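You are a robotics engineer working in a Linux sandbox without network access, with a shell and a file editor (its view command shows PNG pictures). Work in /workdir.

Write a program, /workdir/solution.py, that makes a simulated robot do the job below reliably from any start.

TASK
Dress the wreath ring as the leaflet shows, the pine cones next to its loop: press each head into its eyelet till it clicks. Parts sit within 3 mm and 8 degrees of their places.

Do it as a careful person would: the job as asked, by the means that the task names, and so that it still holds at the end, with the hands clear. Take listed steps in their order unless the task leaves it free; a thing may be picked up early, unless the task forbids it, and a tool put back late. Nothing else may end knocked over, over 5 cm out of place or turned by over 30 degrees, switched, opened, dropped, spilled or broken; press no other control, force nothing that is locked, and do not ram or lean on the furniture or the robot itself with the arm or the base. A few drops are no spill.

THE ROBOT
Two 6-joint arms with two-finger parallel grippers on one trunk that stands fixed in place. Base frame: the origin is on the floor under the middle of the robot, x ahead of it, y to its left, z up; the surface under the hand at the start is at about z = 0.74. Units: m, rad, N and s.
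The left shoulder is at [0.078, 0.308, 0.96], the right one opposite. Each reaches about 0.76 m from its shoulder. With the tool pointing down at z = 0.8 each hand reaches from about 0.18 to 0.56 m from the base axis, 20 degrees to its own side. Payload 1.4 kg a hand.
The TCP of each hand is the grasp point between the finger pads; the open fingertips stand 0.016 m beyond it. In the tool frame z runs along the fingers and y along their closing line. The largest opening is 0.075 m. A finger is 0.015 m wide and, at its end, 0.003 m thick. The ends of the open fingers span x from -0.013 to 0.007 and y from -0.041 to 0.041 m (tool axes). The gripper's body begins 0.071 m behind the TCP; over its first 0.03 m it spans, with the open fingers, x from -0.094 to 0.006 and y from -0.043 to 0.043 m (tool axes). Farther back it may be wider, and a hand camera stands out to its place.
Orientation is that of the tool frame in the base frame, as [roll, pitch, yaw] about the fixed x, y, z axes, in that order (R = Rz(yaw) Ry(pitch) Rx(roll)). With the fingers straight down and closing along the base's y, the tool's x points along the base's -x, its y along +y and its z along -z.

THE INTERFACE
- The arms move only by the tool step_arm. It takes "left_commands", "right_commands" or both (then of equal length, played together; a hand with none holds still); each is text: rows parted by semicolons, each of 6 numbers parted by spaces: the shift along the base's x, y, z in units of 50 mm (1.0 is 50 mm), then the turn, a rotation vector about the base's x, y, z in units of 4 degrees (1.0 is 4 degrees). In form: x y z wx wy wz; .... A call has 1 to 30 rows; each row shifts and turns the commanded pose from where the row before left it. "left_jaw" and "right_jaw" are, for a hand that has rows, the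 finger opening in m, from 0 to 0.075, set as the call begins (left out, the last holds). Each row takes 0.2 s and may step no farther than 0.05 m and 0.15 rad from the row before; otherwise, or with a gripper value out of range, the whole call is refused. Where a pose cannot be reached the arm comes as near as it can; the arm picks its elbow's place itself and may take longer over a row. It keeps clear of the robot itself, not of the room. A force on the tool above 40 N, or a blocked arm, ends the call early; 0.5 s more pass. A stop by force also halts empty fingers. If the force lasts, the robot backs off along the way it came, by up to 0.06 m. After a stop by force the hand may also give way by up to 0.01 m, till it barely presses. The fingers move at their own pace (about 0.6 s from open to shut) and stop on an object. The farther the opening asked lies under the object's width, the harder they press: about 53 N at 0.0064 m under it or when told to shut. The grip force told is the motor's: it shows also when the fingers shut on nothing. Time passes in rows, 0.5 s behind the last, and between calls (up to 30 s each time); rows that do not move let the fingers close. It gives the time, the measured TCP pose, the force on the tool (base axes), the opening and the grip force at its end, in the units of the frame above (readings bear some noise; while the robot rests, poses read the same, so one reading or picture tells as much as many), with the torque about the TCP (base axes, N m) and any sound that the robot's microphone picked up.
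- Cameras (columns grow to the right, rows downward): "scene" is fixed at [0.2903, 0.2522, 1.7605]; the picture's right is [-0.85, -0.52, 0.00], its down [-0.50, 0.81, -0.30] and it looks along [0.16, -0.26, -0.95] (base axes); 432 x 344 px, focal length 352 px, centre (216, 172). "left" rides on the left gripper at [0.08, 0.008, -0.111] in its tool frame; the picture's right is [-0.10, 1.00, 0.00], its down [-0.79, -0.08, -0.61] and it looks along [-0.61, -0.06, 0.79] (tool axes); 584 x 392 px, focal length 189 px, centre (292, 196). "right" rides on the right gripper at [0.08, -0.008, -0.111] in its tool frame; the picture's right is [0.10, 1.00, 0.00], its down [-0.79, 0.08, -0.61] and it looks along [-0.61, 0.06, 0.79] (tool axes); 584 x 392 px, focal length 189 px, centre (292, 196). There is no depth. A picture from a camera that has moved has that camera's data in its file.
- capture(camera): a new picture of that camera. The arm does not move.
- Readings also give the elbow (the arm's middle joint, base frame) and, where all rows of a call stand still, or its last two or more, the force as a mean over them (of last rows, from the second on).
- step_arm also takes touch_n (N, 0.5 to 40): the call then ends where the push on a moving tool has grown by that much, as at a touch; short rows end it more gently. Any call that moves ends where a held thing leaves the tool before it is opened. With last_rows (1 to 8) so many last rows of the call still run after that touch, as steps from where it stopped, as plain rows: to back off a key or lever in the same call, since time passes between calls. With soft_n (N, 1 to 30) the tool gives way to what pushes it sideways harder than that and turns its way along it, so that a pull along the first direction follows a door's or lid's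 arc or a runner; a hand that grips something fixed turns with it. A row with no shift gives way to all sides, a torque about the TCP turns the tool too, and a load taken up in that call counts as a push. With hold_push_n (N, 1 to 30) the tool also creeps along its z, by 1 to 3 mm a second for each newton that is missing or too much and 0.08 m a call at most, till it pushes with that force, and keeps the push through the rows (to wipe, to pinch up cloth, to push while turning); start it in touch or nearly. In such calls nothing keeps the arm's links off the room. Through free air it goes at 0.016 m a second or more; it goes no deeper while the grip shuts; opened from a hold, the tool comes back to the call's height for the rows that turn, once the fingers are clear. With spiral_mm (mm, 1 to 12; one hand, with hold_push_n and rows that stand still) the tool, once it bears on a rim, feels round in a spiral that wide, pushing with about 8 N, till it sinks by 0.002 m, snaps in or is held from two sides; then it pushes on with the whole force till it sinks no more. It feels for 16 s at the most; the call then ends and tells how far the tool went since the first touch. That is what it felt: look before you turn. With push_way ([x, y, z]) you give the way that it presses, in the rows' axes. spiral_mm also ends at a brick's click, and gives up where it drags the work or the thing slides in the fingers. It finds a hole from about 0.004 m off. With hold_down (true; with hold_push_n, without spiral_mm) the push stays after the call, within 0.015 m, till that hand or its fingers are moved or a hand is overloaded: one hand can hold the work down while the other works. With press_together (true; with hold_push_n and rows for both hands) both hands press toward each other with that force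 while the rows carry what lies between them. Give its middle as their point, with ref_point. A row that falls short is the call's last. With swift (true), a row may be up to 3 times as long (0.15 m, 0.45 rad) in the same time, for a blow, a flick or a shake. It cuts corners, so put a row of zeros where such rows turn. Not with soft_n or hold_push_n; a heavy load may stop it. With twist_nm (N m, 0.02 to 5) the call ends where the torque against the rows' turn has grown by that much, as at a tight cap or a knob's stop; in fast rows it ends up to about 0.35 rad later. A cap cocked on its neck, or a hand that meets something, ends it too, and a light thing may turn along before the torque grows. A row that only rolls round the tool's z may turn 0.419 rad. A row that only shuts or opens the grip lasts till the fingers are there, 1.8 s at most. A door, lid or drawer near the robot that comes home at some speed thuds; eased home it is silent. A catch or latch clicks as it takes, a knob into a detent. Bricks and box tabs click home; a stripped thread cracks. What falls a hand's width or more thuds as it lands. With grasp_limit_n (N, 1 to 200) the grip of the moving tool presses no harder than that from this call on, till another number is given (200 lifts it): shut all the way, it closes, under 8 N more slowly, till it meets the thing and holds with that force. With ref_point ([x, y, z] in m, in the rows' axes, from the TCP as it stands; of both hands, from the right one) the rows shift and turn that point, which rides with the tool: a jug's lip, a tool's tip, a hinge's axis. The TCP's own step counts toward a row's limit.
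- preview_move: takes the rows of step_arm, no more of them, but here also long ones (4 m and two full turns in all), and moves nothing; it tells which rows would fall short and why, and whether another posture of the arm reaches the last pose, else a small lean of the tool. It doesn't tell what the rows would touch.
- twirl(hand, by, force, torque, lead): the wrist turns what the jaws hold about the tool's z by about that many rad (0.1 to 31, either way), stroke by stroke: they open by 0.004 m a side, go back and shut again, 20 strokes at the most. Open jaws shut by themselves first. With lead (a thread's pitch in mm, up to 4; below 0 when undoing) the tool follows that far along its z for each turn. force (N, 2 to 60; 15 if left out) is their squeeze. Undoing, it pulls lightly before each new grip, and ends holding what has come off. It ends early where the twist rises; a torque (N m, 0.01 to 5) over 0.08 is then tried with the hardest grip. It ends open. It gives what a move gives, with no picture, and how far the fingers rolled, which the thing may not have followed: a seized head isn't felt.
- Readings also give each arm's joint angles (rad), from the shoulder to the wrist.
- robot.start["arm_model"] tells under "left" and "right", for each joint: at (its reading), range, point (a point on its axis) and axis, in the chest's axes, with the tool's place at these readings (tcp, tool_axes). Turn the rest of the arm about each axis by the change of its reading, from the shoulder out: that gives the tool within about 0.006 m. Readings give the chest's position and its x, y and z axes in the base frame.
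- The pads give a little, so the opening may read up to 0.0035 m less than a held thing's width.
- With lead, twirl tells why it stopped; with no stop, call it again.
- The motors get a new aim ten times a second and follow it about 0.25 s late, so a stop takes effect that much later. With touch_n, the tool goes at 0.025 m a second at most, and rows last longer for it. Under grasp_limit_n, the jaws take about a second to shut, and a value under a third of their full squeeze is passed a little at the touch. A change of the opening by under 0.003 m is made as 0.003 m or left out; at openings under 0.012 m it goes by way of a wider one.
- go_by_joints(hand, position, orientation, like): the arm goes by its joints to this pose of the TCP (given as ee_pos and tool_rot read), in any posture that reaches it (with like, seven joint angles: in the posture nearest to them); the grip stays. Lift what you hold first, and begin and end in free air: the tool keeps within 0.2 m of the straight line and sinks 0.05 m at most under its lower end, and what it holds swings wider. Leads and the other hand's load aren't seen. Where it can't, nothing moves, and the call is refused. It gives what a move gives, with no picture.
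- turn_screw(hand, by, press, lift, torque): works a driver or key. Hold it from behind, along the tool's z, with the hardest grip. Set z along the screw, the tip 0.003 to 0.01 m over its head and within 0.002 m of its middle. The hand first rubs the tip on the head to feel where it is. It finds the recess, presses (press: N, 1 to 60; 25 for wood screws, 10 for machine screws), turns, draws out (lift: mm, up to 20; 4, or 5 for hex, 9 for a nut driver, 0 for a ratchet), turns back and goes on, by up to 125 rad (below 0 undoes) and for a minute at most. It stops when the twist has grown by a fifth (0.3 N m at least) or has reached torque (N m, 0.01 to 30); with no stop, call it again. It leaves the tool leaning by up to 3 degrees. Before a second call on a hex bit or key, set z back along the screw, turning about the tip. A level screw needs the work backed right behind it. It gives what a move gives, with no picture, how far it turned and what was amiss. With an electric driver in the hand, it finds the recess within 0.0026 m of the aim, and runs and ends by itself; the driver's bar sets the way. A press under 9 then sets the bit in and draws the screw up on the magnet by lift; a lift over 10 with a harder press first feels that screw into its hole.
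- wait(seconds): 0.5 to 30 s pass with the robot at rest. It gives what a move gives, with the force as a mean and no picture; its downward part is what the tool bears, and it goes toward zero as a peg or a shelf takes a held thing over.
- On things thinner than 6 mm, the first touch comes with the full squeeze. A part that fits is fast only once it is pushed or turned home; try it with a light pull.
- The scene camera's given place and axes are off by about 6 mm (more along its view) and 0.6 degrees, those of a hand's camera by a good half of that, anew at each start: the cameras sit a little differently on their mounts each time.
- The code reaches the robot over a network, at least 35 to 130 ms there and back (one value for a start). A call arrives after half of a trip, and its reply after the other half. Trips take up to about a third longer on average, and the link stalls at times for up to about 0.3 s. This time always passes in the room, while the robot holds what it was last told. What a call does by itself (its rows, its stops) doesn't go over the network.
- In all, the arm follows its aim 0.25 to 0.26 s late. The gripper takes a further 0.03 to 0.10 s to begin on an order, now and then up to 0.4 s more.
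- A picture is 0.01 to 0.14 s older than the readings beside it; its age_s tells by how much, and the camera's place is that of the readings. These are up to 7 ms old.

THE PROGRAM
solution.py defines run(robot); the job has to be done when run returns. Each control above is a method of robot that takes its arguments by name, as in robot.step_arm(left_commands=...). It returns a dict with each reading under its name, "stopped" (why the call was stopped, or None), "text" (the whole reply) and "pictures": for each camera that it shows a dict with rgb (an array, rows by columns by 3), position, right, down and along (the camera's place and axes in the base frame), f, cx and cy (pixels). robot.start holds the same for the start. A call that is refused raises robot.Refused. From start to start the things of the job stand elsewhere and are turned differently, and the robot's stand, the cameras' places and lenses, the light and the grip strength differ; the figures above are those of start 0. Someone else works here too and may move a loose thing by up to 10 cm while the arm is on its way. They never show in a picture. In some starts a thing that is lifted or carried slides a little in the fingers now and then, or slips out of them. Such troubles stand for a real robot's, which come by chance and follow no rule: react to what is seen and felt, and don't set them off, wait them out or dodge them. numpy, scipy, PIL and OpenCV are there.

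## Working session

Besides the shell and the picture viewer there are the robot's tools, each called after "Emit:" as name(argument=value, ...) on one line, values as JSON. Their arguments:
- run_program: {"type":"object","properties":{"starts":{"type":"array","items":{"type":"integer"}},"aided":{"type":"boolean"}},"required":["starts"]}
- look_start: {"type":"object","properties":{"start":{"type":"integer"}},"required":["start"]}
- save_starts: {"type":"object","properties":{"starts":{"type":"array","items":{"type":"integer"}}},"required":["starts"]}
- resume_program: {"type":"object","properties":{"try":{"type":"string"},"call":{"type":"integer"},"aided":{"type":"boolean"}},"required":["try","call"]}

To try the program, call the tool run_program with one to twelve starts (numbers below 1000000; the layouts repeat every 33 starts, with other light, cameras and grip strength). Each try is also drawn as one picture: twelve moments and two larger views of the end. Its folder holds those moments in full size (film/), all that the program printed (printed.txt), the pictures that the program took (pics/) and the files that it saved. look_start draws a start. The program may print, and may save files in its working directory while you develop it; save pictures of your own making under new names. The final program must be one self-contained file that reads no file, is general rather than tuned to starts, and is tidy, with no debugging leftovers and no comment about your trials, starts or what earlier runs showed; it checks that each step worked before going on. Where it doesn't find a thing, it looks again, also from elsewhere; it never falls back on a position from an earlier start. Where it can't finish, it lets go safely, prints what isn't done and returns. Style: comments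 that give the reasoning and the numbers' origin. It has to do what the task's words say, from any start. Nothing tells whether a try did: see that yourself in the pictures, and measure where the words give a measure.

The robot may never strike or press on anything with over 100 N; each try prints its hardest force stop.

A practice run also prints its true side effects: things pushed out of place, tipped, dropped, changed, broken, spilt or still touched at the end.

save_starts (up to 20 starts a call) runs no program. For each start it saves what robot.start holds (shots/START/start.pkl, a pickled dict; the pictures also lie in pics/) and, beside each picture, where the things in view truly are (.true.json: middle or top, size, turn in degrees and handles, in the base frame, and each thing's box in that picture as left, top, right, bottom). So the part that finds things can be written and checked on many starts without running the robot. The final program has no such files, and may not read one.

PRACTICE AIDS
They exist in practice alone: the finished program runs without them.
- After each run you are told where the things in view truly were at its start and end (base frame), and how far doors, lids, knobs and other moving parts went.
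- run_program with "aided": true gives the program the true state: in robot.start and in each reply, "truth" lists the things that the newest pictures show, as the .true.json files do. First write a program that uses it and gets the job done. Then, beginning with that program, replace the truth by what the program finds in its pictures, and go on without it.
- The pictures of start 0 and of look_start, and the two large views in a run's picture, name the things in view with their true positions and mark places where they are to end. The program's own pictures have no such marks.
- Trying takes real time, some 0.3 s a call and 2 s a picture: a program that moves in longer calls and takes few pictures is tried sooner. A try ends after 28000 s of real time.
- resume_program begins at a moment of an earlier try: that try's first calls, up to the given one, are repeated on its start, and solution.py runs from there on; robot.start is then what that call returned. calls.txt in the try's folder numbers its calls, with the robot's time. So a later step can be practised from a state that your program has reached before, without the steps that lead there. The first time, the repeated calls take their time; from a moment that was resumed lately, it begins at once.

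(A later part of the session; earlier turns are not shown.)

```bash
cd /workdir && python3 sum.py 039 500 | head -120
```

```text
== 039_start87 463.8 lands 11 All eleven heads have snapped in.
    l4#32 ! regrasp 0.0466 [-4.2 0.4 -0.3] | l6#38 stem succulent [291.8 149.7] 0.85 [-4.8 -0.8 -0. ] 0.0466 | r5#47 ! regrasp 0.0468 [-3.4 -0.5 -1.8] | l3#62 ! regrasp 0.0468 [-3. 0. -0.]
== 039_start93 464.4 lands 11 All eleven heads have snapped in.
    l6#47 REGRIP
== 039_start94 612.4 lands 19 All eleven heads have snapped in.
    #14 ring: too few [4, 5, 6, 7, 8, 9] [0, 1, 2, 3, 4, 5, 6, 7, 8, 9, 10] | #16 ring: too few [4, 5, 6, 7, 8, 9] [0, 1, 2, 3, 4, 5, 6, 7, 8, 9, 10] | r10#26 retry | r10#30 retry | l0#39 retry | l0#43 retry | l1#52 retry | l1#53 REGRIP | l6#67 retry | r9#76 retry | r8#90 retry | l3#101 REGRIP
== 039_start95 455.8 lands 11 All eleven heads have snapped in.
    #7 ring: too few [4, 5, 6, 7, 8, 9] [0, 1, 2, 3, 4, 5, 6, 7, 8, 9, 10]
== 039_start96 504.7 lands 12 All eleven heads have snapped in.
    l1#27 stop stopped in row 3 (left hand): the force on the tool passed its li | l1#28 resurvey | l6#47 retry | r5#58 REGRIP | l2#69 REGRIP | l3#75 REGRIP
== 039_start97 514.5 lands 14 All eleven heads have snapped in.
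    r10#24 retry | r10#28 retry | r10#32 retry | r9#58 REGRIP | l3#75 ! regrasp 0.0464 [ 0.6 -0.6 -3. ]
== 039_start98 448.9 lands 11 All eleven heads have snapped in.
    r5#51 REGRIP
== 039_start99 536.7 lands 15 All eleven heads have snapped in.
    r10#24 retry | l1#31 ! regrasp 0.0467 [-3.1 0.2 -0.5] | l6#48 retry | r9#51 stem succulent [294.7 156.6] 0.52 [ 5.8 -0.7 0.1] 0.0473 | r5#59 REGRIP | l2#73 retry | l2#77 retry
== 039_start100 478.9 lands 11 All eleven heads have snapped in.
    l6#41 REGRIP | r5#48 ! regrasp 0.047 [-3.3 1.1 -0.2] | r5#52 REGRIP | r7#74 REGRIP
== 039_start101 489.0 lands 13 All eleven heads have snapped in.
    l0#25 stem cone [291.2 155. ] 0.76 [ 4.4 1.3 -0. ] 0.0401 | l0#31 retry | r7#73 ! regrasp 0.0459 [-3.6 0.4 -0.2] | r7#80 retry
== 039_start102 510.7 lands 12 All eleven heads have snapped in.
    l1#33 REGRIP | l4#42 retry | r5#58 REGRIP | l3#74 REGRIP
== 039_start103 504.8 lands 11 All eleven heads have snapped in.
    #7 ring: too few [5, 6, 7, 8] [0, 1, 2, 3, 4, 5, 6, 7, 8, 9, 10] | #14 ring: too few [4, 5, 6, 7, 8, 9] [0, 1, 2, 3, 4, 5, 6, 7, 8, 9, 10] | #15 ring: too few [5, 6, 7, 8, 9] [0, 1, 2, 3, 4, 5, 6, 7, 8, 9, 10] | r5#51 REGRIP | r8#57 REGRIP | r7#69 ! regrasp 0.0466 [-3.1 0.5 -0.9] | r7#69 ! regrasp 0.0466 [-3.8 0.6 -0.9] | r7#73 REGRIP
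```

```bash
cd /workdir && sed -n 420,820p core.py
```

```text
        self.pivots, self.axes = (model['point'] + chest)[JOINTS], unit(np.array(model['axis'])[JOINTS])
        self.tcp0, self.tool0 = model['tcp'] + chest, nearest_rotation(model['tool_axes'])
        self.base = self.pivots[0, :2]
        self.q = self.q_seen = np.array(robot.start[hand + '_joint angles'])[JOINTS]
        # Spreads: the wrist reads some degrees off, the camera sits some mm and 0.3 degrees off.
        self.state = np.zeros(25)
        self.cov = np.diag(np.r_[0.005, 0.005, 0.008, 0.045, 0.03, 0.045, [0.004] * 3, [0.003] * 3,
                                 LOCAL_SD, 0.05, 0.05, 0.3, [0.002] * 3, 0.002] ** 2)
        # Even so, fingers that point down over the table are only some mm from where they are
        # read.  So the shift of the arm goes with the offsets, and undoes their effect there.
        tcp, _, axes, pivots = self.chain(self.joints_for(np.r_[self.base + [0.35, 0], 0.85], tool(0, 0))[0])
        tie = np.eye(len(self.state))
        tie[SHIFT, OFFSET] = -np.cross(axes, tcp - pivots).T
        self.cov = tie @ self.cov @ tie.T
        self.play = np.zeros(6)
        self.grey = self.held = None
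        self.tip = self.upright = self.source = None     # of a held head: stem's end and axis, where from
        self.snapped = False
        self.most_bare = 0.06       # of the ring's band, for it to count as in place
        self.sag = 0.0005           # how much lower than reckoned a carried stem ends
        self.read(robot.start)
        self.command, self.in_step = self.reading, False
        self.mount, self.jitter = self.camera_in_tool(robot.start['pictures'][hand]), np.zeros(3)

    # -- kinematics
    def chain(self, q):
        """TCP, tool axes, and each joint's axis and pivot at these joint angles."""
        rotation, shift, axes, pivots = np.eye(3), np.zeros(3), [], []
        for axis, pivot, angle in zip(self.axes, self.pivots, q - self.zero):
            axes.append(rotation @ axis)
            pivots.append(rotation @ pivot + shift)
            rotation = rotation @ turn(axis * angle)
            shift = pivots[-1] - rotation @ pivot
        return rotation @ self.tcp0 + shift, rotation @ self.tool0, np.array(axes), np.array(pivots)

    def joints_for(self, place, axes, seed=None):
        """Joint angles for a pose, and by how much they miss it."""
        q, weight = self.q if seed is None else seed, np.array([1, 1, 1, 0.2, 0.2, 0.2])
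        lowest = self.limits[:, 0] + 0.3 * (np.arange(6) == ELBOW)     # never a straight elbow
        for _ in range(40):
            p, r, joint_axes, pivots = self.chain(q)
            miss = np.r_[place - p, turn_of(axes @ r.T)] * weight
            if np.linalg.norm(miss) < 1e-6:
                break
            jac = np.c_[np.cross(joint_axes, p - pivots), joint_axes].T * weight[:, None]
            step = np.linalg.solve(jac.T @ jac + 1e-5 * np.eye(6), jac.T @ miss)
            q = np.clip(q + step * min(1, 0.4 / (abs(step).max() + 1e-9)), lowest, self.limits[:, 1])
        return q, np.linalg.norm(miss)

    def read(self, reply):
        self.reply, self.width = reply, reply[self.hand + '_width']
        self.reading = (np.array(reply[self.hand + '_ee_pos']),
                        Rotation.from_euler('xyz', reply[self.hand + '_tool_rot']).as_matrix())
        # The pose reads steadier than the joint angles do, so take the angles from it.
        told = np.array(reply[self.hand + '_joint angles'])[JOINTS]
        q = self.joints_for(*self.reading, told)[0]
        q = q if abs(q - told).max() < 0.012 else told
        if abs(q[0] - self.q[0]) > 0.0006:
            self.play[0] = np.clip(self.play[0] - q[0] + self.q[0], -BACKLASH, BACKLASH)
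        self.q = q
        self.snapped |= 'snap' in reply['text']

    def error(self, state=None):
        state = self.state if state is None else state
        return state[OFFSET] + state[LOCAL] + self.play

    def pose(self):
        """Where the tool truly is."""
        place, axes = self.chain(self.q + self.error())[:2]
        return place + self.state[SHIFT], axes

    def point(self, tip):
        """A point given in the tool frame, and its motion for a turn of each joint."""
        p, r, axes, pivots = self.chain(self.q + self.error())
        return p + r @ tip + self.state[SHIFT], np.cross(axes, p + r @ tip - pivots).T

    def solve(self, place, axes):
        """The joint readings that go with a true pose, and by how much they miss it."""
        q, miss = self.joints_for(place - self.state[SHIFT], axes, self.q + self.error())
        return q - self.error(), miss

    def bearing(self, xy):
        return np.arctan2(*(xy[:2] - self.base - self.state[SHIFT][:2])[::-1])

    def distance(self, xy):
        return np.linalg.norm(xy[..., :2] - self.base - self.state[SHIFT][:2], axis=-1)

    # -- moves
    def send(self, poses, jaw=None):
        rows = []
        for place, axes in poses:
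            shift, swing = place - self.command[0], turn_of(axes @ self.command[1].T)
            parts = int(max(np.linalg.norm(shift) / 0.049, np.linalg.norm(swing) / 0.145)) + 1   # a row's limits
            rows += [' '.join('%.5f' % v for v in np.r_[shift / 0.05, swing / np.radians(4)] / parts)] * parts
            self.command = place, axes
        for first in range(0, len(rows), 30):
            order = {self.hand + '_commands': ';'.join(rows[first:first + 30])}
            if jaw is not None:
                order[self.hand + '_jaw'] = jaw
            self.read(self.robot.step_arm(**order))
            if self.reply['stopped'] or 'commanded pose is now' in self.reply['text']:
                note('stop', self.reply['stopped'])
                self.command, self.in_step = self.reading, False
                break
        if self.held and self.width < 0.025:
            raise Dropped

    def resync(self):
        """Rows are relative, and their origin creeps by some mm; an absolute move resets it."""
        place, axes = self.reading
        try:
            self.read(self.robot.go_by_joints(
                hand=self.hand, position=list(place), like=self.reply[self.hand + '_joint angles'],
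                orientation=list(Rotation.from_matrix(axes).as_euler('xyz'))))
        except self.robot.Refused as e:
            note('refused', e)
            return
        self.command, self.in_step = (place, axes), True

    def go(self, place, axes, step=0.03, jaw=None):
        """Move straight to a true pose; each joint is sent past its goal by its friction."""
        goal, miss = self.solve(place, axes)
        if miss > 0.001:
            note('unreachable', place, miss)
            raise GiveUp('out of reach')
        way = goal - self.q
        lead = FRICTION * np.sign(way) * (abs(way) > 0.3 * FRICTION)
        # With the lead from the first row on, all joints set off together and the tool does not dip.
        p, r = self.chain(self.q + lead)[:2]
        place, axes = self.chain(goal + lead)[:2]
        swing = turn_of(axes @ r.T)
        count = int(max(np.linalg.norm(place - p) / step, np.linalg.norm(swing) / 0.12,
                        abs(way[ELBOW]) / 0.15)) + 1
        shares = np.arange(1, count + 1) / count
        if goal[ELBOW] < 0.9:     # near full stretch the elbow swings far and settles late
            shares = np.r_[shares[:-1], 1 - np.array([0.6, 0.3, 0.1, 0, 0]) / count]
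        self.send([(p + (place - p) * t, turn(swing * t) @ r) for t in shares], jaw)

    def drive(self, *goals):
        """Command joint angles, one row for each set."""
        self.send([self.chain(q)[:2] for q in goals])

    def lower(self, point, level):
        """Sink a point of the tool by the shoulder alone; 10 mm too far presses with 3 N."""
        place, motion = self.point(point)
        change = np.zeros(6)
        change[SHOULDER] = (level - place[2]) / motion[2, SHOULDER]
        change += FRICTION * np.sign(change)
        self.drive(*[self.q + change * t for t in (0.5, 0.8, 1)])
        return self.point(point)[0][2]

    def jaws(self, opening):
        self.send([self.command] * 4, opening)

    def reaches(self, place, axes, bend=EASY_BEND):
        q, miss = self.solve(place, axes)
        return miss < 0.001 and q[ELBOW] > bend

    def leaning(self, place, heading, tilt):
        """The tool, leaning as much more than tilt as it takes to work at a place."""
        for lean in np.arange(tilt, MOST_TILT, 0.02):
            if self.reaches(place + 0.035 * UP, tool(heading, lean), 0.8):
                return tool(heading, lean)
        raise GiveUp('a place is out of reach')

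    def gripping(self, xy, axes):
        """Where the TCP goes to grip a head that stands at xy."""
        return at_height(xy, WAIST - self.state[FINGERS]) - axes @ PAD

    def go_near(self, place, axes, step=0.03, jaw=None):
        """Go to a pose in free air, drawn back till the elbow is well bent."""
        nearer = (place - back * ahead(self.bearing(place)) for back in np.arange(0, 0.3, 0.01))
        self.go(next((p for p in nearer if self.reaches(p, axes)), place), axes, step, jaw)

    def rise(self):
        """Straight up out of the heads, then on to the travelling height."""
        place, axes = self.pose()
        if place[2] < DECK + 0.04 and self.reaches(place + 0.03 * UP, axes, 0.4):
            self.go(place + 0.03 * UP, axes, 0.012)
        if place[2] < TRAVEL - 0.01:
            self.go_near(at_height(place, TRAVEL), axes, 0.02)
        if not self.in_step:
            self.resync()

    def let_go(self):
        """Open by 6 mm a side: clear of the head, and still clear of its neighbours."""
        self.held, opening = None, min(self.width + 0.012, 0.075)
        for _ in range(4):      # a stop by force halts the fingers too
            self.jaws(opening)
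            if self.width > opening - 0.004:
                break

    def park(self):
        self.rise()
        self.go([0.33, 0.32 * self.side, 0.97], tool(0.1 * self.side, 0.4))

    # -- looks
    def view(self, state=None):
        """The last picture's camera, moved by the errors of the joints and of its mount."""
        state = self.state if state is None else state
        place, axes, joint_axes, pivots = self.as_read
        place, axes = place + axes @ state[MOUNT][3:], axes @ turn(state[MOUNT][:3])
        for axis, pivot, angle in list(zip(joint_axes, pivots, self.error(state)))[::-1]:
            r = turn(axis * angle)
            place, axes = pivot + r @ (place - pivot), r @ axes
        return View(self.picture, place + state[SHIFT], axes)

    def camera_in_tool(self, picture):
        return self.reading[1].T @ (picture['position'] - self.reading[0])

    def look(self):
        for _ in range(4):
            reply = self.robot.capture(camera=self.hand)
            self.picture = picture = reply['pictures'][self.hand]
            self.snapped |= 'snap' in reply['text']
            self.jitter = self.camera_in_tool(picture) - self.mount      # 0.3 mm of noise at rest
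            if np.linalg.norm(self.jitter) < 0.0012:
                break
            note('moving', self.jitter)
            self.read(self.robot.wait(seconds=0.5))      # the arm had not come to rest
        self.mount = self.mount + 0.1 * self.jitter
        axes = nearest_rotation([picture['right'], picture['down'], picture['along']])
        self.as_read = (np.array(picture['position']), axes) + self.chain(self.q)[2:]
        # What was learnt about the posture's own errors fades as the posture changes.
        keep = 0.9 * np.exp(-np.linalg.norm(self.q - self.q_seen) / 0.5)
        self.q_seen = self.q
        self.state[LOCAL] *= keep
        self.cov[LOCAL] *= keep
        self.cov[:, LOCAL] *= keep
        self.cov[LOCAL, LOCAL] += np.diag((1 - keep ** 2) * LOCAL_SD ** 2)
        rgb, view = picture['rgb'].astype(np.float32), self.view()
        if self.grey is None:
            self.grey = table_colour(rgb, view)
        return Shot(rgb, view, self.unhidden(view, rgb.shape[:2]), self.grey)

    def unhidden(self, view, shape):
        """Mask without the wedge-shaped fingers, the gripper's body and a held head."""
        mask, (place, axes), w = np.ones(shape, np.float32), self.pose(), self.width / 2
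        finger = np.array([[0.005, w - 0.002, 0.018], [-0.008, w - 0.002, 0.019], [0.005, w + 0.006, 0.018],
                           [0.009, w - 0.002, -0.07], [0.009, w + 0.04, -0.045], [0.009, w + 0.04, -0.07],
                           [-0.06, w - 0.002, -0.07]])
        for mirror in (1, -1):
            view.paint(mask, place + finger * [1, mirror, 1] @ axes.T)
        mask[int(view.pixel(place + axes @ [-0.05, 0, -0.07])[1]):] = 0     # the picture is upside down
        if self.held:
            tip = place + axes @ self.tip
            view.paint(mask, head_body(self.held, tip + STEM * UP))
            view.paint(mask, tip + np.vstack([circle(0.0035), circle(0.0035, STEM)]))
        return mask

    def survey(self, target, heading):
        """Look at a spot from 0.35 m up, so that all round it lies below the fingertips."""
        self.rise()
        self.go_near(at_height(target, 1.02) - 0.14 * ahead(heading), tool(heading, 0.38), 0.04)
        return self.look()

    # -- the filter
    def expect_ring(self, ring, spread, turn_spread):
        self.state[RING] = ring
        self.cov[RING], self.cov[:, RING] = 0, 0
        self.cov[RING, RING] = np.diag([spread, spread, turn_spread]) ** 2

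    def feel_deck(self):
        """Touch the deck with the fingertips and update the filter; False if it is not there."""
        expected = DECK - self.state[FINGERS]
        for level in (expected - 0.008, expected - 0.015):
            height = self.lower(TOE, level)
            note('feel', (height - DECK) * 1e3, (level - DECK) * 1e3)
            if height > level + 0.0045:      # in free air it ends within 3 mm of its aim
                break
        if not self.in_step or abs(height - expected) > 0.0105:
            return False
        slope = np.zeros(len(self.state))
        slope[OFFSET] = slope[LOCAL] = self.point(TOE)[1][2]
        slope[SHIFT], slope[FINGERS] = UP, 1
        gain = self.cov @ slope / (slope @ self.cov @ slope + 0.0005 ** 2)
        self.state = self.state + gain * (expected - height)
        self.cov = self.cov - np.outer(gain, slope @ self.cov)
        note('felt', (height - expected) * 1e3, self.state[FINGERS] * 1e3)
        return True

    def fit(self, numbers, pixels, noise, state, rounds):
        """Iterated Kalman update with eyelets seen at these pixels; outliers count less."""
        def misfit(x):
            return (self.view(x).pixel(eyelets(x[RING])[numbers]) - pixels).ravel() / noise
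        prior = np.linalg.inv(self.cov)
        for i in range(rounds):
            e = misfit(state)
            jac = np.array([misfit(state + d) - e for d in 1e-6 * np.eye(len(state))]).T / 1e-6
            weight = 1 / np.sqrt(1 + (e / 2) ** 2) if i else np.ones(len(e))
            information = prior + jac.T @ (jac * weight[:, None])
            state = state - np.linalg.solve(information, prior @ (state - self.state) + jac.T @ (weight * e))
        return state, np.linalg.inv(information), (state - self.state) @ prior @ (state - self.state)

    def see_ring(self, shot, seated, within):
        """Update the ring and the calibration; gives the eyelets seen, none if they do not fit."""
        holes = eyelets(self.state[RING])
        shot.hide(self.state[RING], seated)
        free = np.array([k for k in range(11) if k not in seated])
        pixels, scores = shot.eyelet_candidates(self.state[RING])
        best, best_value = None, 0
        for i in range(min(5, len(pixels))):
            # Pair one spot with its nearest eyelet and let the others follow.
            gaps = np.linalg.norm(holes[free] - shot.view.on_level(pixels[i], DECK), axis=1)
            if gaps.min() > within:
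                continue
            state, numbers, spots = self.state, free[[gaps.argmin()]], [i]
            for tolerance in (0.012, 0.009, 0.006, 0.004):
                state, _, surprise = self.fit(numbers, pixels[spots], 0.5, state, 2)
                gaps = np.linalg.norm(self.view(state).on_level(pixels, DECK)[:, None]
                                      - eyelets(state[RING])[free], axis=2)
                close = gaps.min(0) < tolerance
                numbers, spots = free[close], gaps.argmin(0)[close]
                if not close.any():
                    break
            value = np.minimum(scores[spots] + 3, 8).sum() - 0.15 * surprise
            if value > best_value:
                best, best_value = (state, numbers), value
            if len(numbers) >= min(len(free), 6):
                break
        if best is None:
            note('ring: no match')
            return []
        state, numbers = best
        view, holes = self.view(state), eyelets(state[RING])
        # Only eyelets seen at over 20 degrees, with the whole rim in view, are measured.
        plain = [k for k in free if sample(shot.clear, view.pixel(holes[k] + circle(0.007))).min() > 0.5
                 and unit(view.place - holes[k])[2] > 0.34]
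        seen = {k: shot.eyelet_pixel(view, holes[k]) for k in plain if k in numbers}
        seen = {int(k): pixel for k, pixel in seen.items() if pixel is not None}
        if not seen or len(seen) < 0.55 * len(plain):
            note('ring: too few', list(seen), plain)
            return []
        state, cov, surprise = self.fit(list(seen), np.array(list(seen.values())), 0.25, state, 4)
        note('ring', len(seen), len(plain), round(surprise), state[RING])
        shot.view = self.view(state)
        # Two or three eyelets would also fit a ring that has been shifted by their spacing.
        if surprise > 60 or (len(seen) < 5 and shot.bare(state[RING], seated) > self.most_bare):
            note('ring: rejected', shot.bare(state[RING], seated))
            return []
        self.state, self.cov = state, cov
        return list(seen)


# ---------------------------------------------------------------- the job
class Job:
    def __init__(self, robot):
        self.arms = [Arm(robot, 'left'), Arm(robot, 'right')]
        # The first looks go to the middle of the table and to either side of it.
        self.ring = np.array([0.52, 0.0, 0.0])
        self.boards = {arm: np.array([0.52, 0.27 * arm.side, 0.0]) for arm in self.arms}
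        self.heads = {arm: [] for arm in self.arms}      # (kind, place) on the arm's board
        self.seated, self.silent = [], []                # filled eyelets; those without a snap
        self.votes = np.zeros(11)                        # for the loop, by gap between eyelets
        self.active = None

    def use(self, arm):
        """One arm works at a time; the other waits at its side."""
        if self.active not in (None, arm):
            self.active.park()
        self.active = arm

    # -- the ring
    def see_ring(self, arm, shot, within):
        """Update the ring's pose.  While it is bare, only the loop tells which eyelet is which."""
        seen = arm.see_ring(shot, self.seated, within)
        if seen and not self.seated:
            self.votes = self.votes + shot.loop_votes(arm.state[RING]) ** 2
            gap = self.votes.argmax()
            note('votes', gap, self.votes)
            arm.state[RING][2] += gap * 2 * np.pi / 11
            self.votes, seen = np.roll(self.votes, -gap), [(k - gap) % 11 for k in seen]
        if seen:
            self.ring = arm.state[RING].copy()
        return seen

    def find_ring(self, arm):
        """Search from above, from several sides if need be."""
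        self.votes = self.votes / 2      # it may have been turned
        for swing in (-0.3, 0.0, -0.6, 0.4, -0.3, 0.7, 0.2, -0.8):
            shot = arm.survey(self.ring, arm.bearing(self.ring) + swing * arm.side)
            centre, score = shot.find_ring(self.ring)
            note('find_ring', centre, score)
            if score > 0.25:
                self.ring = np.r_[centre, shot.ring_turn(centre, self.seated, self.ring[2])]
                note('turn', self.ring)
                arm.expect_ring(self.ring, 0.02, 0.08)
                if self.see_ring(arm, shot, 0.028) or score > 0.45:
                    return
        raise GiveUp('the ring was not found')

    def calibrate(self, arm):
        """Views of the eyelets in differing postures give the offsets of joints and camera."""
        self.find_ring(arm)
        views = 0
        # Heading, tilt, height and distance short of the ring's centre.
        for heading, tilt, z, back in ((0.5, 0.4, 0.94, 0.09), (1.1, 0.5, 0.87, 0.05), (0.1, 0.6, 0.85, 0.08),
                                       (0.6, 0.2, 0.86, 0.12), (0.55, TILT, 0.83, 0.06)):
            for _ in range(3):
                way = -heading * arm.side
                arm.go_near(at_height(self.ring, z) - back * ahead(way), tool(way, tilt))
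```

```bash
cd /workdir && sed -n 820,1215p core.py
```

```text
                arm.go_near(at_height(self.ring, z) - back * ahead(way), tool(way, tilt))
                if len(self.see_ring(arm, arm.look(), 0.04)) >= 3:
                    views += 1
                    break
                self.find_ring(arm)
        if views < 3:
            raise GiveUp('the eyelets were not seen well enough')

    def find_loop(self, arm):
        """Make sure of the loop before the first head goes in."""
        for swing in (0.0, -0.6, 0.5, -1.0, 0.9, -0.3, 0.2):
            # In one good view the loop gets 0.2 to 1 votes; leaves get under 0.07.
            if self.votes[0] > 3 * self.votes[1:].max() + 0.1:
                return
            note('! loop unsure', self.votes)
            self.see_ring(arm, arm.survey(self.ring, arm.bearing(self.ring) + swing * arm.side), 0.02)
        if self.votes[0] < 2 * self.votes[1:].max() + 0.02:
            raise GiveUp('the loop was not found')

    def tow(self, arm, shift):
        """Draw the ring along with the shut fingers inside it."""
        self.find_ring(arm)
        way = at_height(unit(shift), 0)
        hook = at_height(self.ring, TABLE + 0.012) + 0.025 * way
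        axes = arm.leaning(hook + 0.016 * UP, arm.bearing(hook), 0.35)
        hook = hook - axes @ [0, 0, 0.016]           # from the fingertips back to the TCP
        arm.go_near(at_height(hook, TRAVEL), axes, jaw=0.0)
        arm.resync()
        arm.go(hook + 0.035 * UP, axes)
        arm.go(hook, axes, 0.01)
        note('hook', arm.pose()[0] - hook, arm.reply[arm.hand + '_wrist_force'])
        if arm.pose()[0][2] < hook[2] + 0.006:       # else it stands on something
            # The fingertips meet the inner wall about 0.075 m from the centre.
            arm.go(hook + at_height(shift, 0) + 0.05 * way, axes, 0.008)
            note('towed', arm.pose()[0] + axes @ [0, 0, 0.016], arm.reply[arm.hand + '_wrist_force'])
            arm.go(arm.pose()[0] - 0.025 * way, axes)
            self.ring[:2] += shift
        self.find_ring(arm)

    def bring_within_reach(self, tasks):
        """Tow the ring if an eyelet of these (arm, eyelet) pairs is too far for its arm."""
        def excess(shifts):
            return np.max([arm.distance(eyelets(self.ring)[k, :2] + shifts) for arm, k in tasks], 0) - REACH
        for _ in range(4):
            if excess(0) < 0:
                return
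            # The shortest way that leaves 15 mm to spare and does not shove a board.
            shifts = grid(0.25, 0.005).reshape(-1, 2)
            cost = np.linalg.norm(shifts, axis=1) + 100 * np.maximum(excess(shifts) + 0.015, 0)
            for board in self.boards.values():
                local = (at_height(self.ring[:2] + shifts - board[:2], 0) @ turn(board[2] * UP))[:, :2]
                gap = np.linalg.norm(np.maximum(abs(local) - BOARD, 0), axis=1) - RING_RADIUS
                cost += 5 * np.maximum(-gap, 0)
            arm = min((a for a in self.arms if not a.held),
                      key=lambda a: a.distance(self.ring) - 0.02 * (a is self.active))
            self.use(arm)
            note('tow', self.ring, shifts[cost.argmin()])
            self.tow(arm, shifts[cost.argmin()])
        raise GiveUp('the ring could not be drawn within reach')

    # -- picking
    def survey_board(self, arm, swing=0.0):
        """List the heads on this arm's board."""
        near = self.boards[arm]
        board, evidence, heads = arm.survey(near, arm.bearing(near) + swing).find_board(near, self.ring)
        note('head list', board, round(evidence, 2), [kind for kind, _ in heads])
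        self.heads[arm] = []
        if evidence > 0.8 and board[1] * arm.side > 0:
            self.boards[arm], self.heads[arm] = board, heads

    def grip_pose(self, arm, xy):
        axes = arm.leaning(at_height(xy, WAIST + 0.008), arm.bearing(xy), TILT)
        return arm.gripping(xy, axes), axes

    def settle(self, arm, place, axes):
        """Come down round a head; friction leaves the tool some mm off, so correct for it."""
        arm.go(place, axes, 0.012)
        for _ in range(3):
            off = arm.pose()[0] - place
            if not arm.in_step or (np.linalg.norm(off[:2]) < 0.003 and abs(off[2]) < 0.0018):
                break
            note('settle', off * 1e3)
            arm.go(place, axes)
        return arm.in_step and np.linalg.norm(arm.pose()[0] - place) < 0.008

    def grip(self, arm, kind, xy):
        """Close on an upright head; False, and open again, if the width is not a head's."""
        arm.jaws(0.0)
        if not 0.031 < arm.width < 0.054:
            note('! width', arm.width)
            arm.jaws(0.06)
            return False
        place, axes = arm.pose()
        arm.held, arm.upright = kind, axes.T @ UP
        arm.tip = axes.T @ (at_height(xy, DECK - STEM - arm.sag) - place)
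        return True

    def try_pick(self, arm, kind, xy, surveys):
        """Take the head that so many surveys have shown at xy; False if it is not there."""
        arm.rise()
        place, axes = self.grip_pose(arm, xy)
        arm.go_near(at_height(place, TRAVEL) - 0.01 * ahead(arm.bearing(xy)), axes, jaw=0.068)
        arm.resync()
        xy, score = arm.look().find_head(kind, xy, 0.025)
        note('high', xy, score)
        if score < 0.2:
            return False
        place, axes = self.grip_pose(arm, xy)
        arm.go(place + 0.035 * UP, axes)
        if not self.settle(arm, place, axes):
            return False
        # The board may have been shifted while the hand came down.  Seen this flat, shade and
        # neighbours can mislead, so this look counts less with each survey that says otherwise.
        seen, score = arm.look().find_head(kind, xy, 0.025)
        off = turn(-arm.bearing(xy) * UP) @ at_height(seen - xy, 0)
        note('at', off * 1e3, score, (arm.pose()[0] - place) * 1e3)
        moved = abs(off[1]) > 0.008 * surveys or abs(off[0]) > 0.018 * surveys
        if score < 0.2 / surveys or moved or not arm.feel_deck():
            return False
        place, axes = self.grip_pose(arm, xy)
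        for last in (False, False, True):
            arm.go(place + 0.012 * UP, axes)
            if not self.settle(arm, place, axes) or not self.grip(arm, kind, xy):
                return False
            # The arm may creep while the jaws close, and a shallow grip squeezes the head out.
            off = (place - arm.pose()[0]) @ axes
            note('grip', arm.width, off * 1e3)
            if last or (abs(off[[0, 2]]).max() < 0.003 and arm.width > FULL_WIDTH[kind]):
                break
            note('! regrasp', arm.width, off * 1e3)
            arm.let_go()
        arm.source = xy
        arm.go(arm.pose()[0] + 0.03 * UP, arm.pose()[1], 0.008)
        return True

    def pick(self, arm, kind):
        """Take the nearest head of a kind from this arm's board; False if none can be had."""
        tried = []

        def tries(xy):
            return sum(np.linalg.norm(xy - before) < 0.012 for before in tried)
        for swing in (0.0, 0.0, 0.4, -0.4, 0.0):
            places = [xy for k, xy in self.heads[arm] if k == kind]
            if places:
                xy = min(places, key=lambda xy: (tries(xy) // 3, arm.distance(xy)))
                if self.try_pick(arm, kind, xy, tries(xy) + 1):
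                    self.heads[arm] = [head for head in self.heads[arm] if head[1] is not xy]
                    return True
                tried.append(xy)
            self.survey_board(arm, swing)
        self.heads[arm] = [head for head in self.heads[arm] if head[0] != kind]
        return False

    def gauge(self, arm):
        """Measure the stem's end: it lies where its sight line meets its known level."""
        shot = arm.look()
        tip = arm.point(arm.tip)[0]
        pixel, score = shot.find_stem(tip)
        place, axes = arm.pose()
        sight, up = shot.view.ray(pixel), axes @ arm.upright
        camera = shot.view.place - axes @ arm.jitter
        end = camera + sight * ((tip - camera) @ up) / (sight @ up)
        note('stem', arm.held, pixel, round(score, 2), turn(-arm.bearing(tip) * UP) @ (end - tip) * 1e3, arm.width)
        if score > 0.3:
            arm.tip = axes.T @ (end - place)
        return score > 0.3

    # -- placing
    def holding(self, arm, tip_place, heading):
        """The tool's pose that has the stem's end at a place and the stem upright."""
        across = unit(np.array([0, 1, 0]) - arm.upright[1] * arm.upright)
        axes = turn(heading * UP) @ np.array([np.cross(across, arm.upright), across, arm.upright])
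        return tip_place - axes @ arm.tip, axes

    def heading_for(self, arm, k):
        """A heading that keeps the fingers off the neighbours and the eyelet in sight."""
        holes = eyelets(self.ring)

        def cost(heading):
            total = ((heading - arm.bearing(holes[k])) / 0.6) ** 2
            for n in self.seated:
                forward, side, _ = turn(-heading * UP) @ (holes[n] - holes[k])
                # At the heads' rims an opened finger spans these stretches ahead and aside.
                gap = np.hypot(forward - np.clip(forward, -0.02, 0.005),
                               abs(side) - np.clip(abs(side), 0.024, 0.042)) - 0.024
                total += (max(0.004 - gap, 0) / 0.002) ** 2
                if -0.07 < forward < 0:
                    total += (max(0.029 - abs(side), 0) / 0.006) ** 2
            return total
        headings = sorted(arm.bearing(holes[k]) + np.arange(-0.9, 0.91, 0.05), key=cost)
        return next((h for h in headings if arm.reaches(*self.holding(arm, holes[k] + 0.02 * UP, h), 0.75)),
                    arm.bearing(holes[k]))

    def hover(self, arm, k):
        """Bring the stem 13 mm over its eyelet, correcting by sight; False if that is not seen."""
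        arm.rise()
        heading = self.heading_for(arm, k)
        # Short of the ring's middle the stem is seen against the bare table inside it.
        arm.go_near(*self.holding(arm, at_height(self.ring, 0.83) - 0.11 * ahead(heading), heading))
        self.gauge(arm)
        arm.go_near(*self.holding(arm, eyelets(self.ring)[k] + 0.07 * UP - 0.01 * ahead(heading), heading))
        arm.resync()
        arm.expect_ring(self.ring, 0.008, 0.04)
        if k not in self.see_ring(arm, arm.look(), 0.022):
            return False
        arm.go(*self.holding(arm, eyelets(self.ring)[k] + 0.013 * UP + 0.003 * ahead(heading), heading), 0.02)
        shot = arm.look()
        if not self.see_ring(arm, shot, 0.006):
            note('hover: not seen')
            return shot.bare(self.ring, self.seated) < arm.most_bare
        return True

    def line_up(self, arm, target):
        """Aim with the wrist alone, whose jerks move the stem by about a millimetre.

        The last stretch is made by the shoulder alone: the other joints then stick, so the
        stem follows a known arc however the shoulder jerks.
        """
        for _ in range(9):
            tip, motion = arm.point(arm.tip)
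            arc = motion[:, SHOULDER] / motion[2, SHOULDER]
            miss = (target - tip + arc * (tip[2] - target[2]))[:2]
            if np.linalg.norm(miss) < 0.0006 or np.linalg.norm(miss) > 0.02:
                break
            effect = (motion - np.outer(arc, motion[2]))[:2, WRIST]
            change = np.zeros(6)
            change[WRIST] = np.linalg.solve(effect, miss)
            change[WRIST] *= np.linalg.norm(effect, axis=0) * abs(change[WRIST]) > 0.0004
            q0 = arm.q
            arm.drive(arm.q + change + FRICTION * np.sign(change))
            note('want', change[WRIST] * 1e3, 'got', (arm.q - q0) * 1e3)
        note('aim', _, miss * 1e3, (tip[2] - DECK) * 1e3)
        return arm.in_step and np.linalg.norm(miss) < 0.004

    def depth(self, arm):
        return DECK - arm.point(arm.tip)[0][2]

    def land(self, arm):
        """Lower the stem with a few newtons at most; True if it sinks into a hole."""
        for depth in (0.006, 0.012):
            arm.lower(arm.tip, DECK - depth)
            note('land', self.depth(arm) * 1e3)
            if self.depth(arm) > 0.0045:
                return True
        # It stands on the ring, which tells the level of its end; the links give 0.5 mm.
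        # One touch is not trusted fully: it may have been on a leaf or in the hole's mouth.
        arm.look()
        higher = np.clip(0.7 * (self.depth(arm) - 0.0005), -0.002, 0.002)
        arm.tip = arm.tip + arm.upright * higher
        arm.sag = np.clip(arm.sag - higher / 3, -0.0005, 0.0015)
        return False

    def press(self, arm, forces):
        """Push straight down, harder each time, till the stem snaps home.

        The joints are springs of very unequal stiffness, so a plain downward command would
        lean the head over.  Each joint is wound up by its own share of the force instead.
        """
        for force in forces:
            if arm.snapped or not arm.in_step or self.depth(arm) > 0.0175:
                return
            wind = arm.point(arm.tip)[1].T @ (-force * UP) / STIFFNESS
            ramp = np.linspace(0, 1, int(force / 5.5) + 2)
            arm.drive(*[arm.q + wind * t for t in np.r_[ramp[1:], 1, ramp[::-1]]])
            note('press', force, arm.snapped, self.depth(arm) * 1e3)

    def press_again(self, arm, k):
        """Take a head anew that stands loose in its eyelet, and press it."""
        # The fingertips may have met the leaves, which stand 3 mm over the deck; so grip higher.
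        for higher, forces in ((0.005, (22, 26)), (0.008, (26, 30)), (0.003, (26, 30)), (0.006, (30, 34))):
            if arm.snapped:
                return
            note('REGRIP')
            hole, axes = eyelets(self.ring)[k], arm.pose()[1]
            if not arm.in_step:
                arm.resync()
            self.settle(arm, arm.gripping(hole, axes) + higher * UP, axes)
            if not self.grip(arm, PATTERN[k], hole):
                raise Dropped
            self.press(arm, forces)
            arm.let_go()

    def place(self, arm, k):
        for attempt in range(12):
            # If it keeps missing, the aim is off: try all round it, by the stem's play.
            aside = 0.0012 * ahead(2.4 * attempt) * (attempt > 2)
            self.bring_within_reach([(arm, k)])
            self.use(arm)
            if not self.hover(arm, k):
                before = self.ring
                self.find_ring(arm)
                if np.linalg.norm(self.ring[:2] - before[:2]) < 0.008:
                    arm.most_bare += 0.06       # it has not moved: the light makes it look pale
            elif self.line_up(arm, eyelets(self.ring)[k] + aside) and self.land(arm):
                arm.go(eyelets(self.ring)[k] - 0.012 * UP - arm.pose()[1] @ arm.tip, arm.pose()[1], 0.004)
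                self.press(arm, (20, 25))
                # A leaning stem wedges, and would lift the ring.  Let go, it drops in straight.
                if arm.snapped or (0.0065 < self.depth(arm) < 0.0165
                                   and arm.look().bare(self.ring, self.seated) < arm.most_bare + 0.03):
                    arm.let_go()
                    self.press_again(arm, k)
                    return
        raise GiveUp('the %s did not go into its eyelet' % PATTERN[k])

    def put_back(self, arm):
        """Lower a head that cannot be placed to where it was taken, and let go."""
        arm.rise()
        heading = arm.bearing(arm.source)
        arm.go_near(*self.holding(arm, at_height(arm.source, 0.83), heading))
        arm.go(*self.holding(arm, at_height(arm.source, DECK + 0.013), heading), 0.02)
        self.line_up(arm, at_height(arm.source, DECK))
        self.land(arm)
        arm.let_go()

    # -- the order of work
    def tasks(self):
        """(arm, eyelet) for the heads in sight: those on the left go to the eyelets on the left."""
        tasks = []
        for kind in STEPS:
            holes = sorted((k for k in range(11) if PATTERN[k] == kind and k not in self.seated),
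                           key=lambda k: -eyelets(self.ring)[k, 1])
            arms = [arm for arm in self.arms for head, _ in self.heads[arm] if head == kind]
            tasks += sorted(zip(arms, holes), key=lambda task: task[0] is not self.active)
        return tasks

    def next_task(self):
        """The next head of the leaflet's first unfinished step; looks again for a missing one."""
        kind = min((PATTERN[k] for k in range(11) if k not in self.seated), key=STEPS.index)
        for swing in (0.0, 0.4, -0.4, None):
            if self.tasks() and PATTERN[self.tasks()[0][1]] == kind:
                self.bring_within_reach(self.tasks())
                return self.tasks()[0]
            for arm in self.arms if swing is not None else ():
                self.use(arm)
                self.survey_board(arm, swing)
        raise GiveUp('no %s was found' % kind)

    def dress(self, arm, k):
        """Bring a head to an eyelet; False if none was had or it was lost on the way."""
        arm.snapped = False
        try:
            if not self.pick(arm, PATTERN[k]):
                return False
            self.place(arm, k)
        except Dropped:
            note('DROPPED', arm.pose()[0])
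            arm.held = None
            if not arm.snapped:
                print('A head has slipped out of the %s hand.' % arm.hand)
                self.survey_board(arm)      # it may have stayed in its hole
                return False
        return True

    def work(self):
        for arm in self.arms:
            arm.park()
        for arm in self.arms:
            self.use(arm)
            self.calibrate(arm)
            self.survey_board(arm)
        self.find_loop(self.active)
        setbacks = 0
        while len(self.seated) < 11:
            arm, k = self.next_task()
            self.use(arm)
            note('TASK', arm.hand, k, PATTERN[k])
            if self.dress(arm, k):
                self.seated.append(k)
                if not arm.snapped:
                    self.silent.append(k)
            else:
                setbacks += 1
                if setbacks > 4:
                    raise GiveUp('no %s could be brought to the ring' % PATTERN[k])
            arm.rise()


def run(robot):
    job = Job(robot)
    try:
        job.work()
    except (GiveUp, robot.Refused) as trouble:
        print('Stopped:', trouble)
    for arm in sorted(job.arms, key=lambda a: a is not job.active):
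        with suppress(GiveUp, Dropped, robot.Refused):
            if arm.held:
                job.put_back(arm)
        with suppress(GiveUp, robot.Refused):
            if arm.held:
                arm.let_go()
            arm.park()
    missing = [PATTERN[k] for k in range(11) if k not in job.seated or k in job.silent]
    print('Not pressed in: ' + ', '.join(missing) if missing else 'All eleven heads have snapped in.')
```

```bash
cd /workdir && ls runs/039_start96 && grep -n -B14 -A22 "stop stopped" runs/039_start96/notes.txt | cut -c1-220
```

```text
calls.txt
film
film.png
log.pkl
notes.txt
pics
printed.txt
solution.py
90-123.2 #23 stem cone [289.6 146.9] 0.89 [-2.7 -1.5  0. ] 0.0404
91-126.3 #24 ring 5 5 1 [ 0.4933  0.0046 -0.0197]
92-129.0 #25 ring 4 4 2 [ 0.4929  0.0044 -0.0197]
93-130.3 #25 want [ -0.  -15.1] got [ -2.3  -0.8  -0.2   5.6 -18.7  -1. ]
94-131.0 #25 want [-6.2  3.2] got [-1.3 -0.1  2.  -7.7  3.3 -0.4]
95-131.0 #25 aim 2 [ 0.0195 -0.0443] 15.4
96-132.2 #25 land 3.4
97-133.3 #25 land 9.2
98-137.5 #25 HEARD ['heard: snap']
99-137.5 #25 press 20 True 12.4
100-142.4 #25 TASK left 1 succulent
101-145.9 #26 high [0.39  0.274] 0.8593
102-148.2 #26 settle [-2.1  0.7 -3.8]
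103-149.0 #27 at [ 2.1 -1.9  0. ] 0.7246 [-0.4  0.2 -1.8]
104:150.2 #27 stop stopped in row 3 (left hand): the force on the tool passed its limit at 40 N (the readings are from after the stop); the commanded pose is now the measured one
105-150.2 #27 feel -0.4905 -8.3
106-155.4 #28 hole rose [0.396 0.198] 0.05
107-155.4 #28 hole succulent [0.388 0.278] 0.88
108-155.4 #28 hole rose [0.476 0.214] 0.44
109-155.4 #28 hole succulent [0.468 0.29 ] 0.81
110-155.4 #28 hole succulent [0.556 0.226] 0.79
111-155.4 #28 hole berries [0.544 0.302] 0.81
112-155.4 #28 head list [0.468  0.254  0.1571] 3.2 ['succulent', 'rose', 'succulent', 'succulent', 'berries']
113-160.2 #29 high [0.39  0.275] 0.8593
114-162.5 #29 settle [-4.7 -0.3 -2.4]
115-163.3 #30 at [ 2.1 -0.9  0. ] 0.7303 [-1.   0.1 -0.3]
116-164.7 #30 feel -1.3 -8.3
117-164.7 #30 felt -1.0 0.5667
118-166.4 #30 settle [-0.5  0.3 -2.1]
119-168.8 #30 grip 0.0466 [ 0.3 -0.8  2.2]
120-173.5 #31 stem succulent [289.6 150.1] 0.9 [-0.2078  0.0271  0.0018] 0.0466
121-176.2 #32 ring 5 5 1 [ 0.4927  0.0051 -0.0174]
122-177.7 #33 ring 4 4 2 [ 0.4929  0.0048 -0.017 ]
123-179.1 #33 want [-7.2  0. ] got [ 0.1  0.5 -0.1 -5.4  1.9  0.1]
124-179.1 #33 aim 1 [ 0.2132 -0.3811] 15.4
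125-180.3 #33 land 4.2
126-181.4 #33 land 11.2
```

```bash
cd /workdir && grep -v "^.*hole \|want" runs/039_start94/notes.txt | sed -n 1,150p | cut -c1-200
```

```text
  8.4 #0 find_ring [ 0.576 -0.012] 0.9
  8.4 #0 turn [ 0.576  -0.012   0.0175]
  8.4 #0 ring 10 11 3 [0.5587 0.0053 0.0385]
  8.4 #0 votes 0 [0.6694 0.     0.     0.0004 0.     0.     0.     0.     0.     0.     0.0002]
 10.8 #1 ring 11 11 2 [0.5597 0.0038 0.0172]
 10.8 #1 votes 0 [0.8944 0.001  0.     0.0004 0.     0.0007 0.     0.0002 0.     0.     0.0002]
 12.9 #2 ring 10 10 3 [0.5587 0.0002 0.0127]
 12.9 #2 votes 0 [1.9 0.  0.  0.  0.  0.  0.  0.  0.  0.  0. ]
 15.8 #3 ring 11 11 15 [ 0.5609 -0.0008  0.0198]
 15.8 #3 votes 0 [2.7 0.  0.  0.  0.  0.  0.  0.  0.  0.  0. ]
 18.1 #4 ring 7 7 6 [ 0.5606 -0.0007  0.0202]
 18.1 #4 votes 0 [2.7 0.  0.  0.  0.  0.  0.  0.  0.  0.  0. ]
 20.1 #5 ring 9 9 5 [ 0.5604 -0.0008  0.0178]
 20.1 #5 votes 0 [2.7 0.  0.  0.  0.  0.  0.  0.  0.  0.  0. ]
 23.9 #6 head list [0.556  0.282  0.2618] 3.8 ['cone', 'succulent', 'rose', 'succulent', 'succulent', 'berries']
 30.3 #7 find_ring [0.5644 0.0032] 1.0
 30.3 #7 turn [0.5644 0.0032 0.0876]
 30.3 #7 ring 7 11 2 [0.5507 0.0019 0.0688]
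 30.3 #7 votes 0 [2.4 0.  0.  0.  0.  0.  0.  0.  0.  0.  0. ]
 32.9 #8 ring 9 11 5 [0.5555 0.0008 0.0398]
 32.9 #8 votes 0 [2.9 0.  0.  0.  0.  0.  0.  0.  0.  0.  0. ]
 35.3 #9 ring 10 11 5 [0.5584 0.0035 0.0374]
 35.3 #9 votes 0 [3.8 0.  0.  0.  0.  0.  0.  0.  0.  0.  0. ]
 38.4 #10 ring 11 11 9 [0.5598 0.004  0.028 ]
 38.4 #10 votes 0 [4.5 0.  0.  0.  0.  0.  0.  0.  0.  0.  0. ]
 40.7 #11 ring 7 7 3 [0.5597 0.0037 0.0238]
 40.7 #11 votes 0 [4.6 0.  0.  0.  0.  0.  0.  0.  0.  0.  0. ]
 42.7 #12 ring 9 9 3 [0.5595 0.004  0.0277]
 42.7 #12 votes 0 [4.6 0.  0.  0.  0.  0.  0.  0.  0.  0.  0. ]
 46.6 #13 head list [ 0.528  -0.27    0.3142] 3.2 ['berries', 'rose', 'succulent', 'rose', 'cone']
 46.6 #13 tow [0.5595 0.004  0.0277] [-0.07  -0.015]
 51.6 #14 find_ring [ 0.5595 -0.    ] 0.9
 51.6 #14 turn [ 0.5595 -0.      0.0277]
 51.6 #14 ring: too few [4, 5, 6, 7, 8, 9] [np.int64(0), np.int64(1), np.int64(2), np.int64(3), np.int64(4), np.int64(5), np.int64(6), np.int64(7), np.int64(8), np.int64(9), np.int64(10)]
 59.0 #14 hook [-0.0009 -0.0007 -0.0006] [-0.6, -0.1, 0.7]
 62.8 #14 towed [ 0.4275 -0.0261  0.7592] [4.5, 2.5, 0.4]
 68.2 #15 find_ring [ 0.5215 -0.007 ] 0.9
 68.2 #15 turn [ 0.5215 -0.007  -0.0072]
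 68.2 #15 ring 8 11 1 [ 0.5222 -0.0043 -0.0061]
 68.2 #15 votes 0 [2.2 0.  0.  0.  0.  0.  0.  0.  0.  0.  0. ]
 68.2 #15 tow [ 0.5222 -0.0043 -0.0061] [-0.03  -0.005]
 70.3 #16 find_ring [ 0.5222 -0.0083] 0.9
 70.3 #16 turn [ 0.5222 -0.0083 -0.0061]
 70.3 #16 ring: too few [4, 5, 6, 7, 8, 9] [np.int64(0), np.int64(1), np.int64(2), np.int64(3), np.int64(4), np.int64(5), np.int64(6), np.int64(7), np.int64(8), np.int64(9), np.int64(10)]
 77.1 #16 hook [-0.0005 -0.0012 -0.0008] [0.8, 0.9, 1.0]
 79.8 #16 towed [ 0.4343 -0.0199  0.7615] [1.6, 1.0, 1.5]
 84.9 #17 find_ring [ 0.5002 -0.0093] 0.9
 84.9 #17 turn [ 0.5002 -0.0093 -0.0235]
 84.9 #17 ring 8 11 0 [ 0.5004 -0.008  -0.0313]
 84.9 #17 votes 0 [1.5 0.  0.  0.  0.  0.  0.  0.  0.  0.  0. ]
 84.9 #17 TASK right 10 cone
 89.2 #18 high [ 0.592 -0.205] 0.655
 91.9 #19 at [ 1.  -0.2  0. ] 0.6553 [-1.4 -0.8 -1.3]
 93.6 #19 feel -2.6 -8.0
 93.6 #19 felt -2.6 1.6
 95.2 #19 settle [-0.  -0.3  2.3]
 97.7 #19 grip 0.0398 [-0.6964 -0.4286  0.713 ]
103.0 #20 stem cone [294.4 154.1] 0.85 [-0.4909  0.7627  0.0027] 0.0398
106.2 #21 ring 6 6 0 [ 0.5013 -0.0054 -0.0337]
106.2 #21 votes 0 [2.5 0.  0.  0.  0.  0.  0.  0.  0.  0.  0. ]
108.0 #22 ring 5 5 1 [ 0.5014 -0.0057 -0.0342]
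108.0 #22 votes 0 [2.5 0.  0.  0.  0.  0.  0.  0.  0.  0.  0. ]
111.1 #22 aim 3 [-0.0262 -0.139 ] 14.0
112.3 #22 land 0.4442
113.6 #22 land 1.1
118.5 #24 stem cone [294.4 154.1] 0.83 [-0.4992  0.0107  0.0005] 0.0398
121.6 #25 ring 6 6 0 [ 0.5014 -0.0056 -0.0336]
121.6 #25 votes 0 [3.5 0.  0.  0.  0.  0.  0.  0.  0.  0.  0. ]
123.5 #26 ring 5 5 1 [ 0.5012 -0.0055 -0.0332]
123.5 #26 votes 0 [3.5 0.  0.  0.  0.  0.  0.  0.  0.  0.  0. ]
124.8 #26 aim 1 [-0.1407  0.5343] 13.5
126.0 #26 land -0.3744
127.3 #26 land 0.534
132.2 #28 stem cone [294.4 154.1] 0.85 [-0.0968 -0.3357  0.0005] 0.0398
135.3 #29 ring 6 6 0 [ 0.5013 -0.0055 -0.0333]
135.3 #29 votes 0 [4.5 0.  0.  0.  0.  0.  0.  0.  0.  0.  0. ]
137.3 #30 ring 5 5 1 [ 0.5012 -0.0053 -0.0331]
137.3 #30 votes 0 [4.5 0.  0.  0.  0.  0.  0.  0.  0.  0.  0. ]
138.8 #30 aim 1 [ 0.1863 -0.2079] 12.5
140.1 #30 land 3.2
141.3 #30 land 8.5
144.9 #30 HEARD ['heard: snap']
144.9 #30 press 20 True 11.6
152.3 #30 TASK left 0 cone
155.2 #31 high [0.489 0.224] 0.5257
157.8 #31 settle [-2.2  0.9 -2.7]
158.6 #31 settle [-1.8  0.6 -2. ]
159.5 #32 at [-11.2  -0.    0. ] 0.5372 [1.4 0.2 0.3]
161.0 #32 feel -3.3 -8.0
161.0 #32 felt -3.3 2.0
164.7 #32 grip 0.0405 [-1.8  0.3  0.3]
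169.7 #33 stem cone [288.5 150.5] 0.85 [-0.1558 -0.8642 -0.0023] 0.0405
173.0 #34 ring 5 5 1 [ 0.5023 -0.0105 -0.0417]
174.8 #35 ring 4 4 3 [ 0.502  -0.011  -0.0419]
179.9 #35 aim 5 [ 0.0159 -0.4529] 14.5
181.1 #35 land 0.6318
182.4 #35 land 0.8237
187.2 #37 stem cone [288.6 150.7] 0.86 [-0.1257  0.4172  0.0017] 0.0405
190.6 #38 ring 5 5 0 [ 0.5024 -0.0105 -0.0428]
192.3 #39 ring 4 4 2 [ 0.502  -0.0107 -0.0433]
195.4 #39 aim 3 [-0.0165  0.2851] 12.0
196.6 #39 land -0.7291
198.0 #39 land -0.148
204.5 #41 stem cone [288.5 150.5] 0.87 [ 0.6101  0.0737 -0.0033] 0.0405
207.8 #42 ring 5 5 0 [ 0.5024 -0.0105 -0.0432]
209.7 #43 ring 4 4 1 [ 0.5021 -0.0105 -0.0431]
213.7 #43 aim 4 [ 0.2963 -0.2035] 14.3
214.9 #43 land 6.8
218.8 #43 HEARD ['heard: snap']
218.8 #43 press 20 True 11.6
223.7 #43 TASK left 1 succulent
227.4 #44 high [0.47  0.299] 0.8488
230.0 #44 settle [-2.8 -0.4 -1.9]
230.9 #45 at [ 4. -2.  0.] 0.7598 [-1.8 -0.2 -1.2]
232.3 #45 feel -3.4 -10.2
232.3 #45 felt -1.2 2.6
235.7 #45 grip 0.0466 [-1.5 -0.3 -1.9]
241.2 #46 stem succulent [288.8 151.9] 0.83 [ 0.0571  0.5328 -0.0014] 0.0466
244.1 #47 ring 5 5 1 [ 0.5018 -0.01   -0.0462]
245.8 #48 ring 4 4 1 [ 0.5017 -0.0101 -0.0455]
247.1 #48 aim 1 [-0.4849 -0.1658] 13.7
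248.3 #48 land -0.2787
249.6 #48 land 0.0953
254.1 #50 stem succulent [288.9 151.9] 0.85 [ 0.3329  0.0723 -0.0032] 0.0466
257.0 #51 ring 5 5 0 [ 0.502  -0.0095 -0.0451]
258.8 #52 ring 1 1 3 [ 0.5016 -0.0098 -0.0451]
261.0 #52 aim 2 [ 0.4105 -0.4112] 10.7
262.3 #52 land 4.1
263.5 #52 land 9.5
267.0 #52 press 20 False 10.5
270.2 #52 press 25 False 9.5
270.2 #52 moving [-0.0013  0.0003 -0.0005]
273.1 #53 REGRIP
273.9 #53 settle [1.3 0.2 2.6]
279.4 #53 HEARD ['heard: snap']
279.4 #53 press 22 True 15.6
283.6 #53 TASK left 4 succulent
286.9 #54 high [0.547 0.317] 0.8538
289.4 #54 settle [-3.1  1.  -0.7]
290.2 #55 at [4.  0.9 0. ] 0.7539 [-0.3  0.9  0.6]
291.7 #55 feel -3.4 -10.5
291.7 #55 felt -0.8658 2.8
295.0 #55 grip 0.0479 [-1.6  0.5 -1.1]
300.6 #56 stem succulent [288.5 150.7] 0.83 [-1.1 -0.9 -0. ] 0.0479
302.6 #57 ring 6 6 0 [ 0.5011 -0.0092 -0.0404]
304.2 #58 ring 5 5 6 [ 0.5005 -0.0099 -0.0421]
306.5 #58 aim 2 [-0.3021 -0.1706] 13.5
307.8 #58 land 6.4
311.4 #58 HEARD ['heard: snap']
311.4 #58 press 20 True 11.7
```

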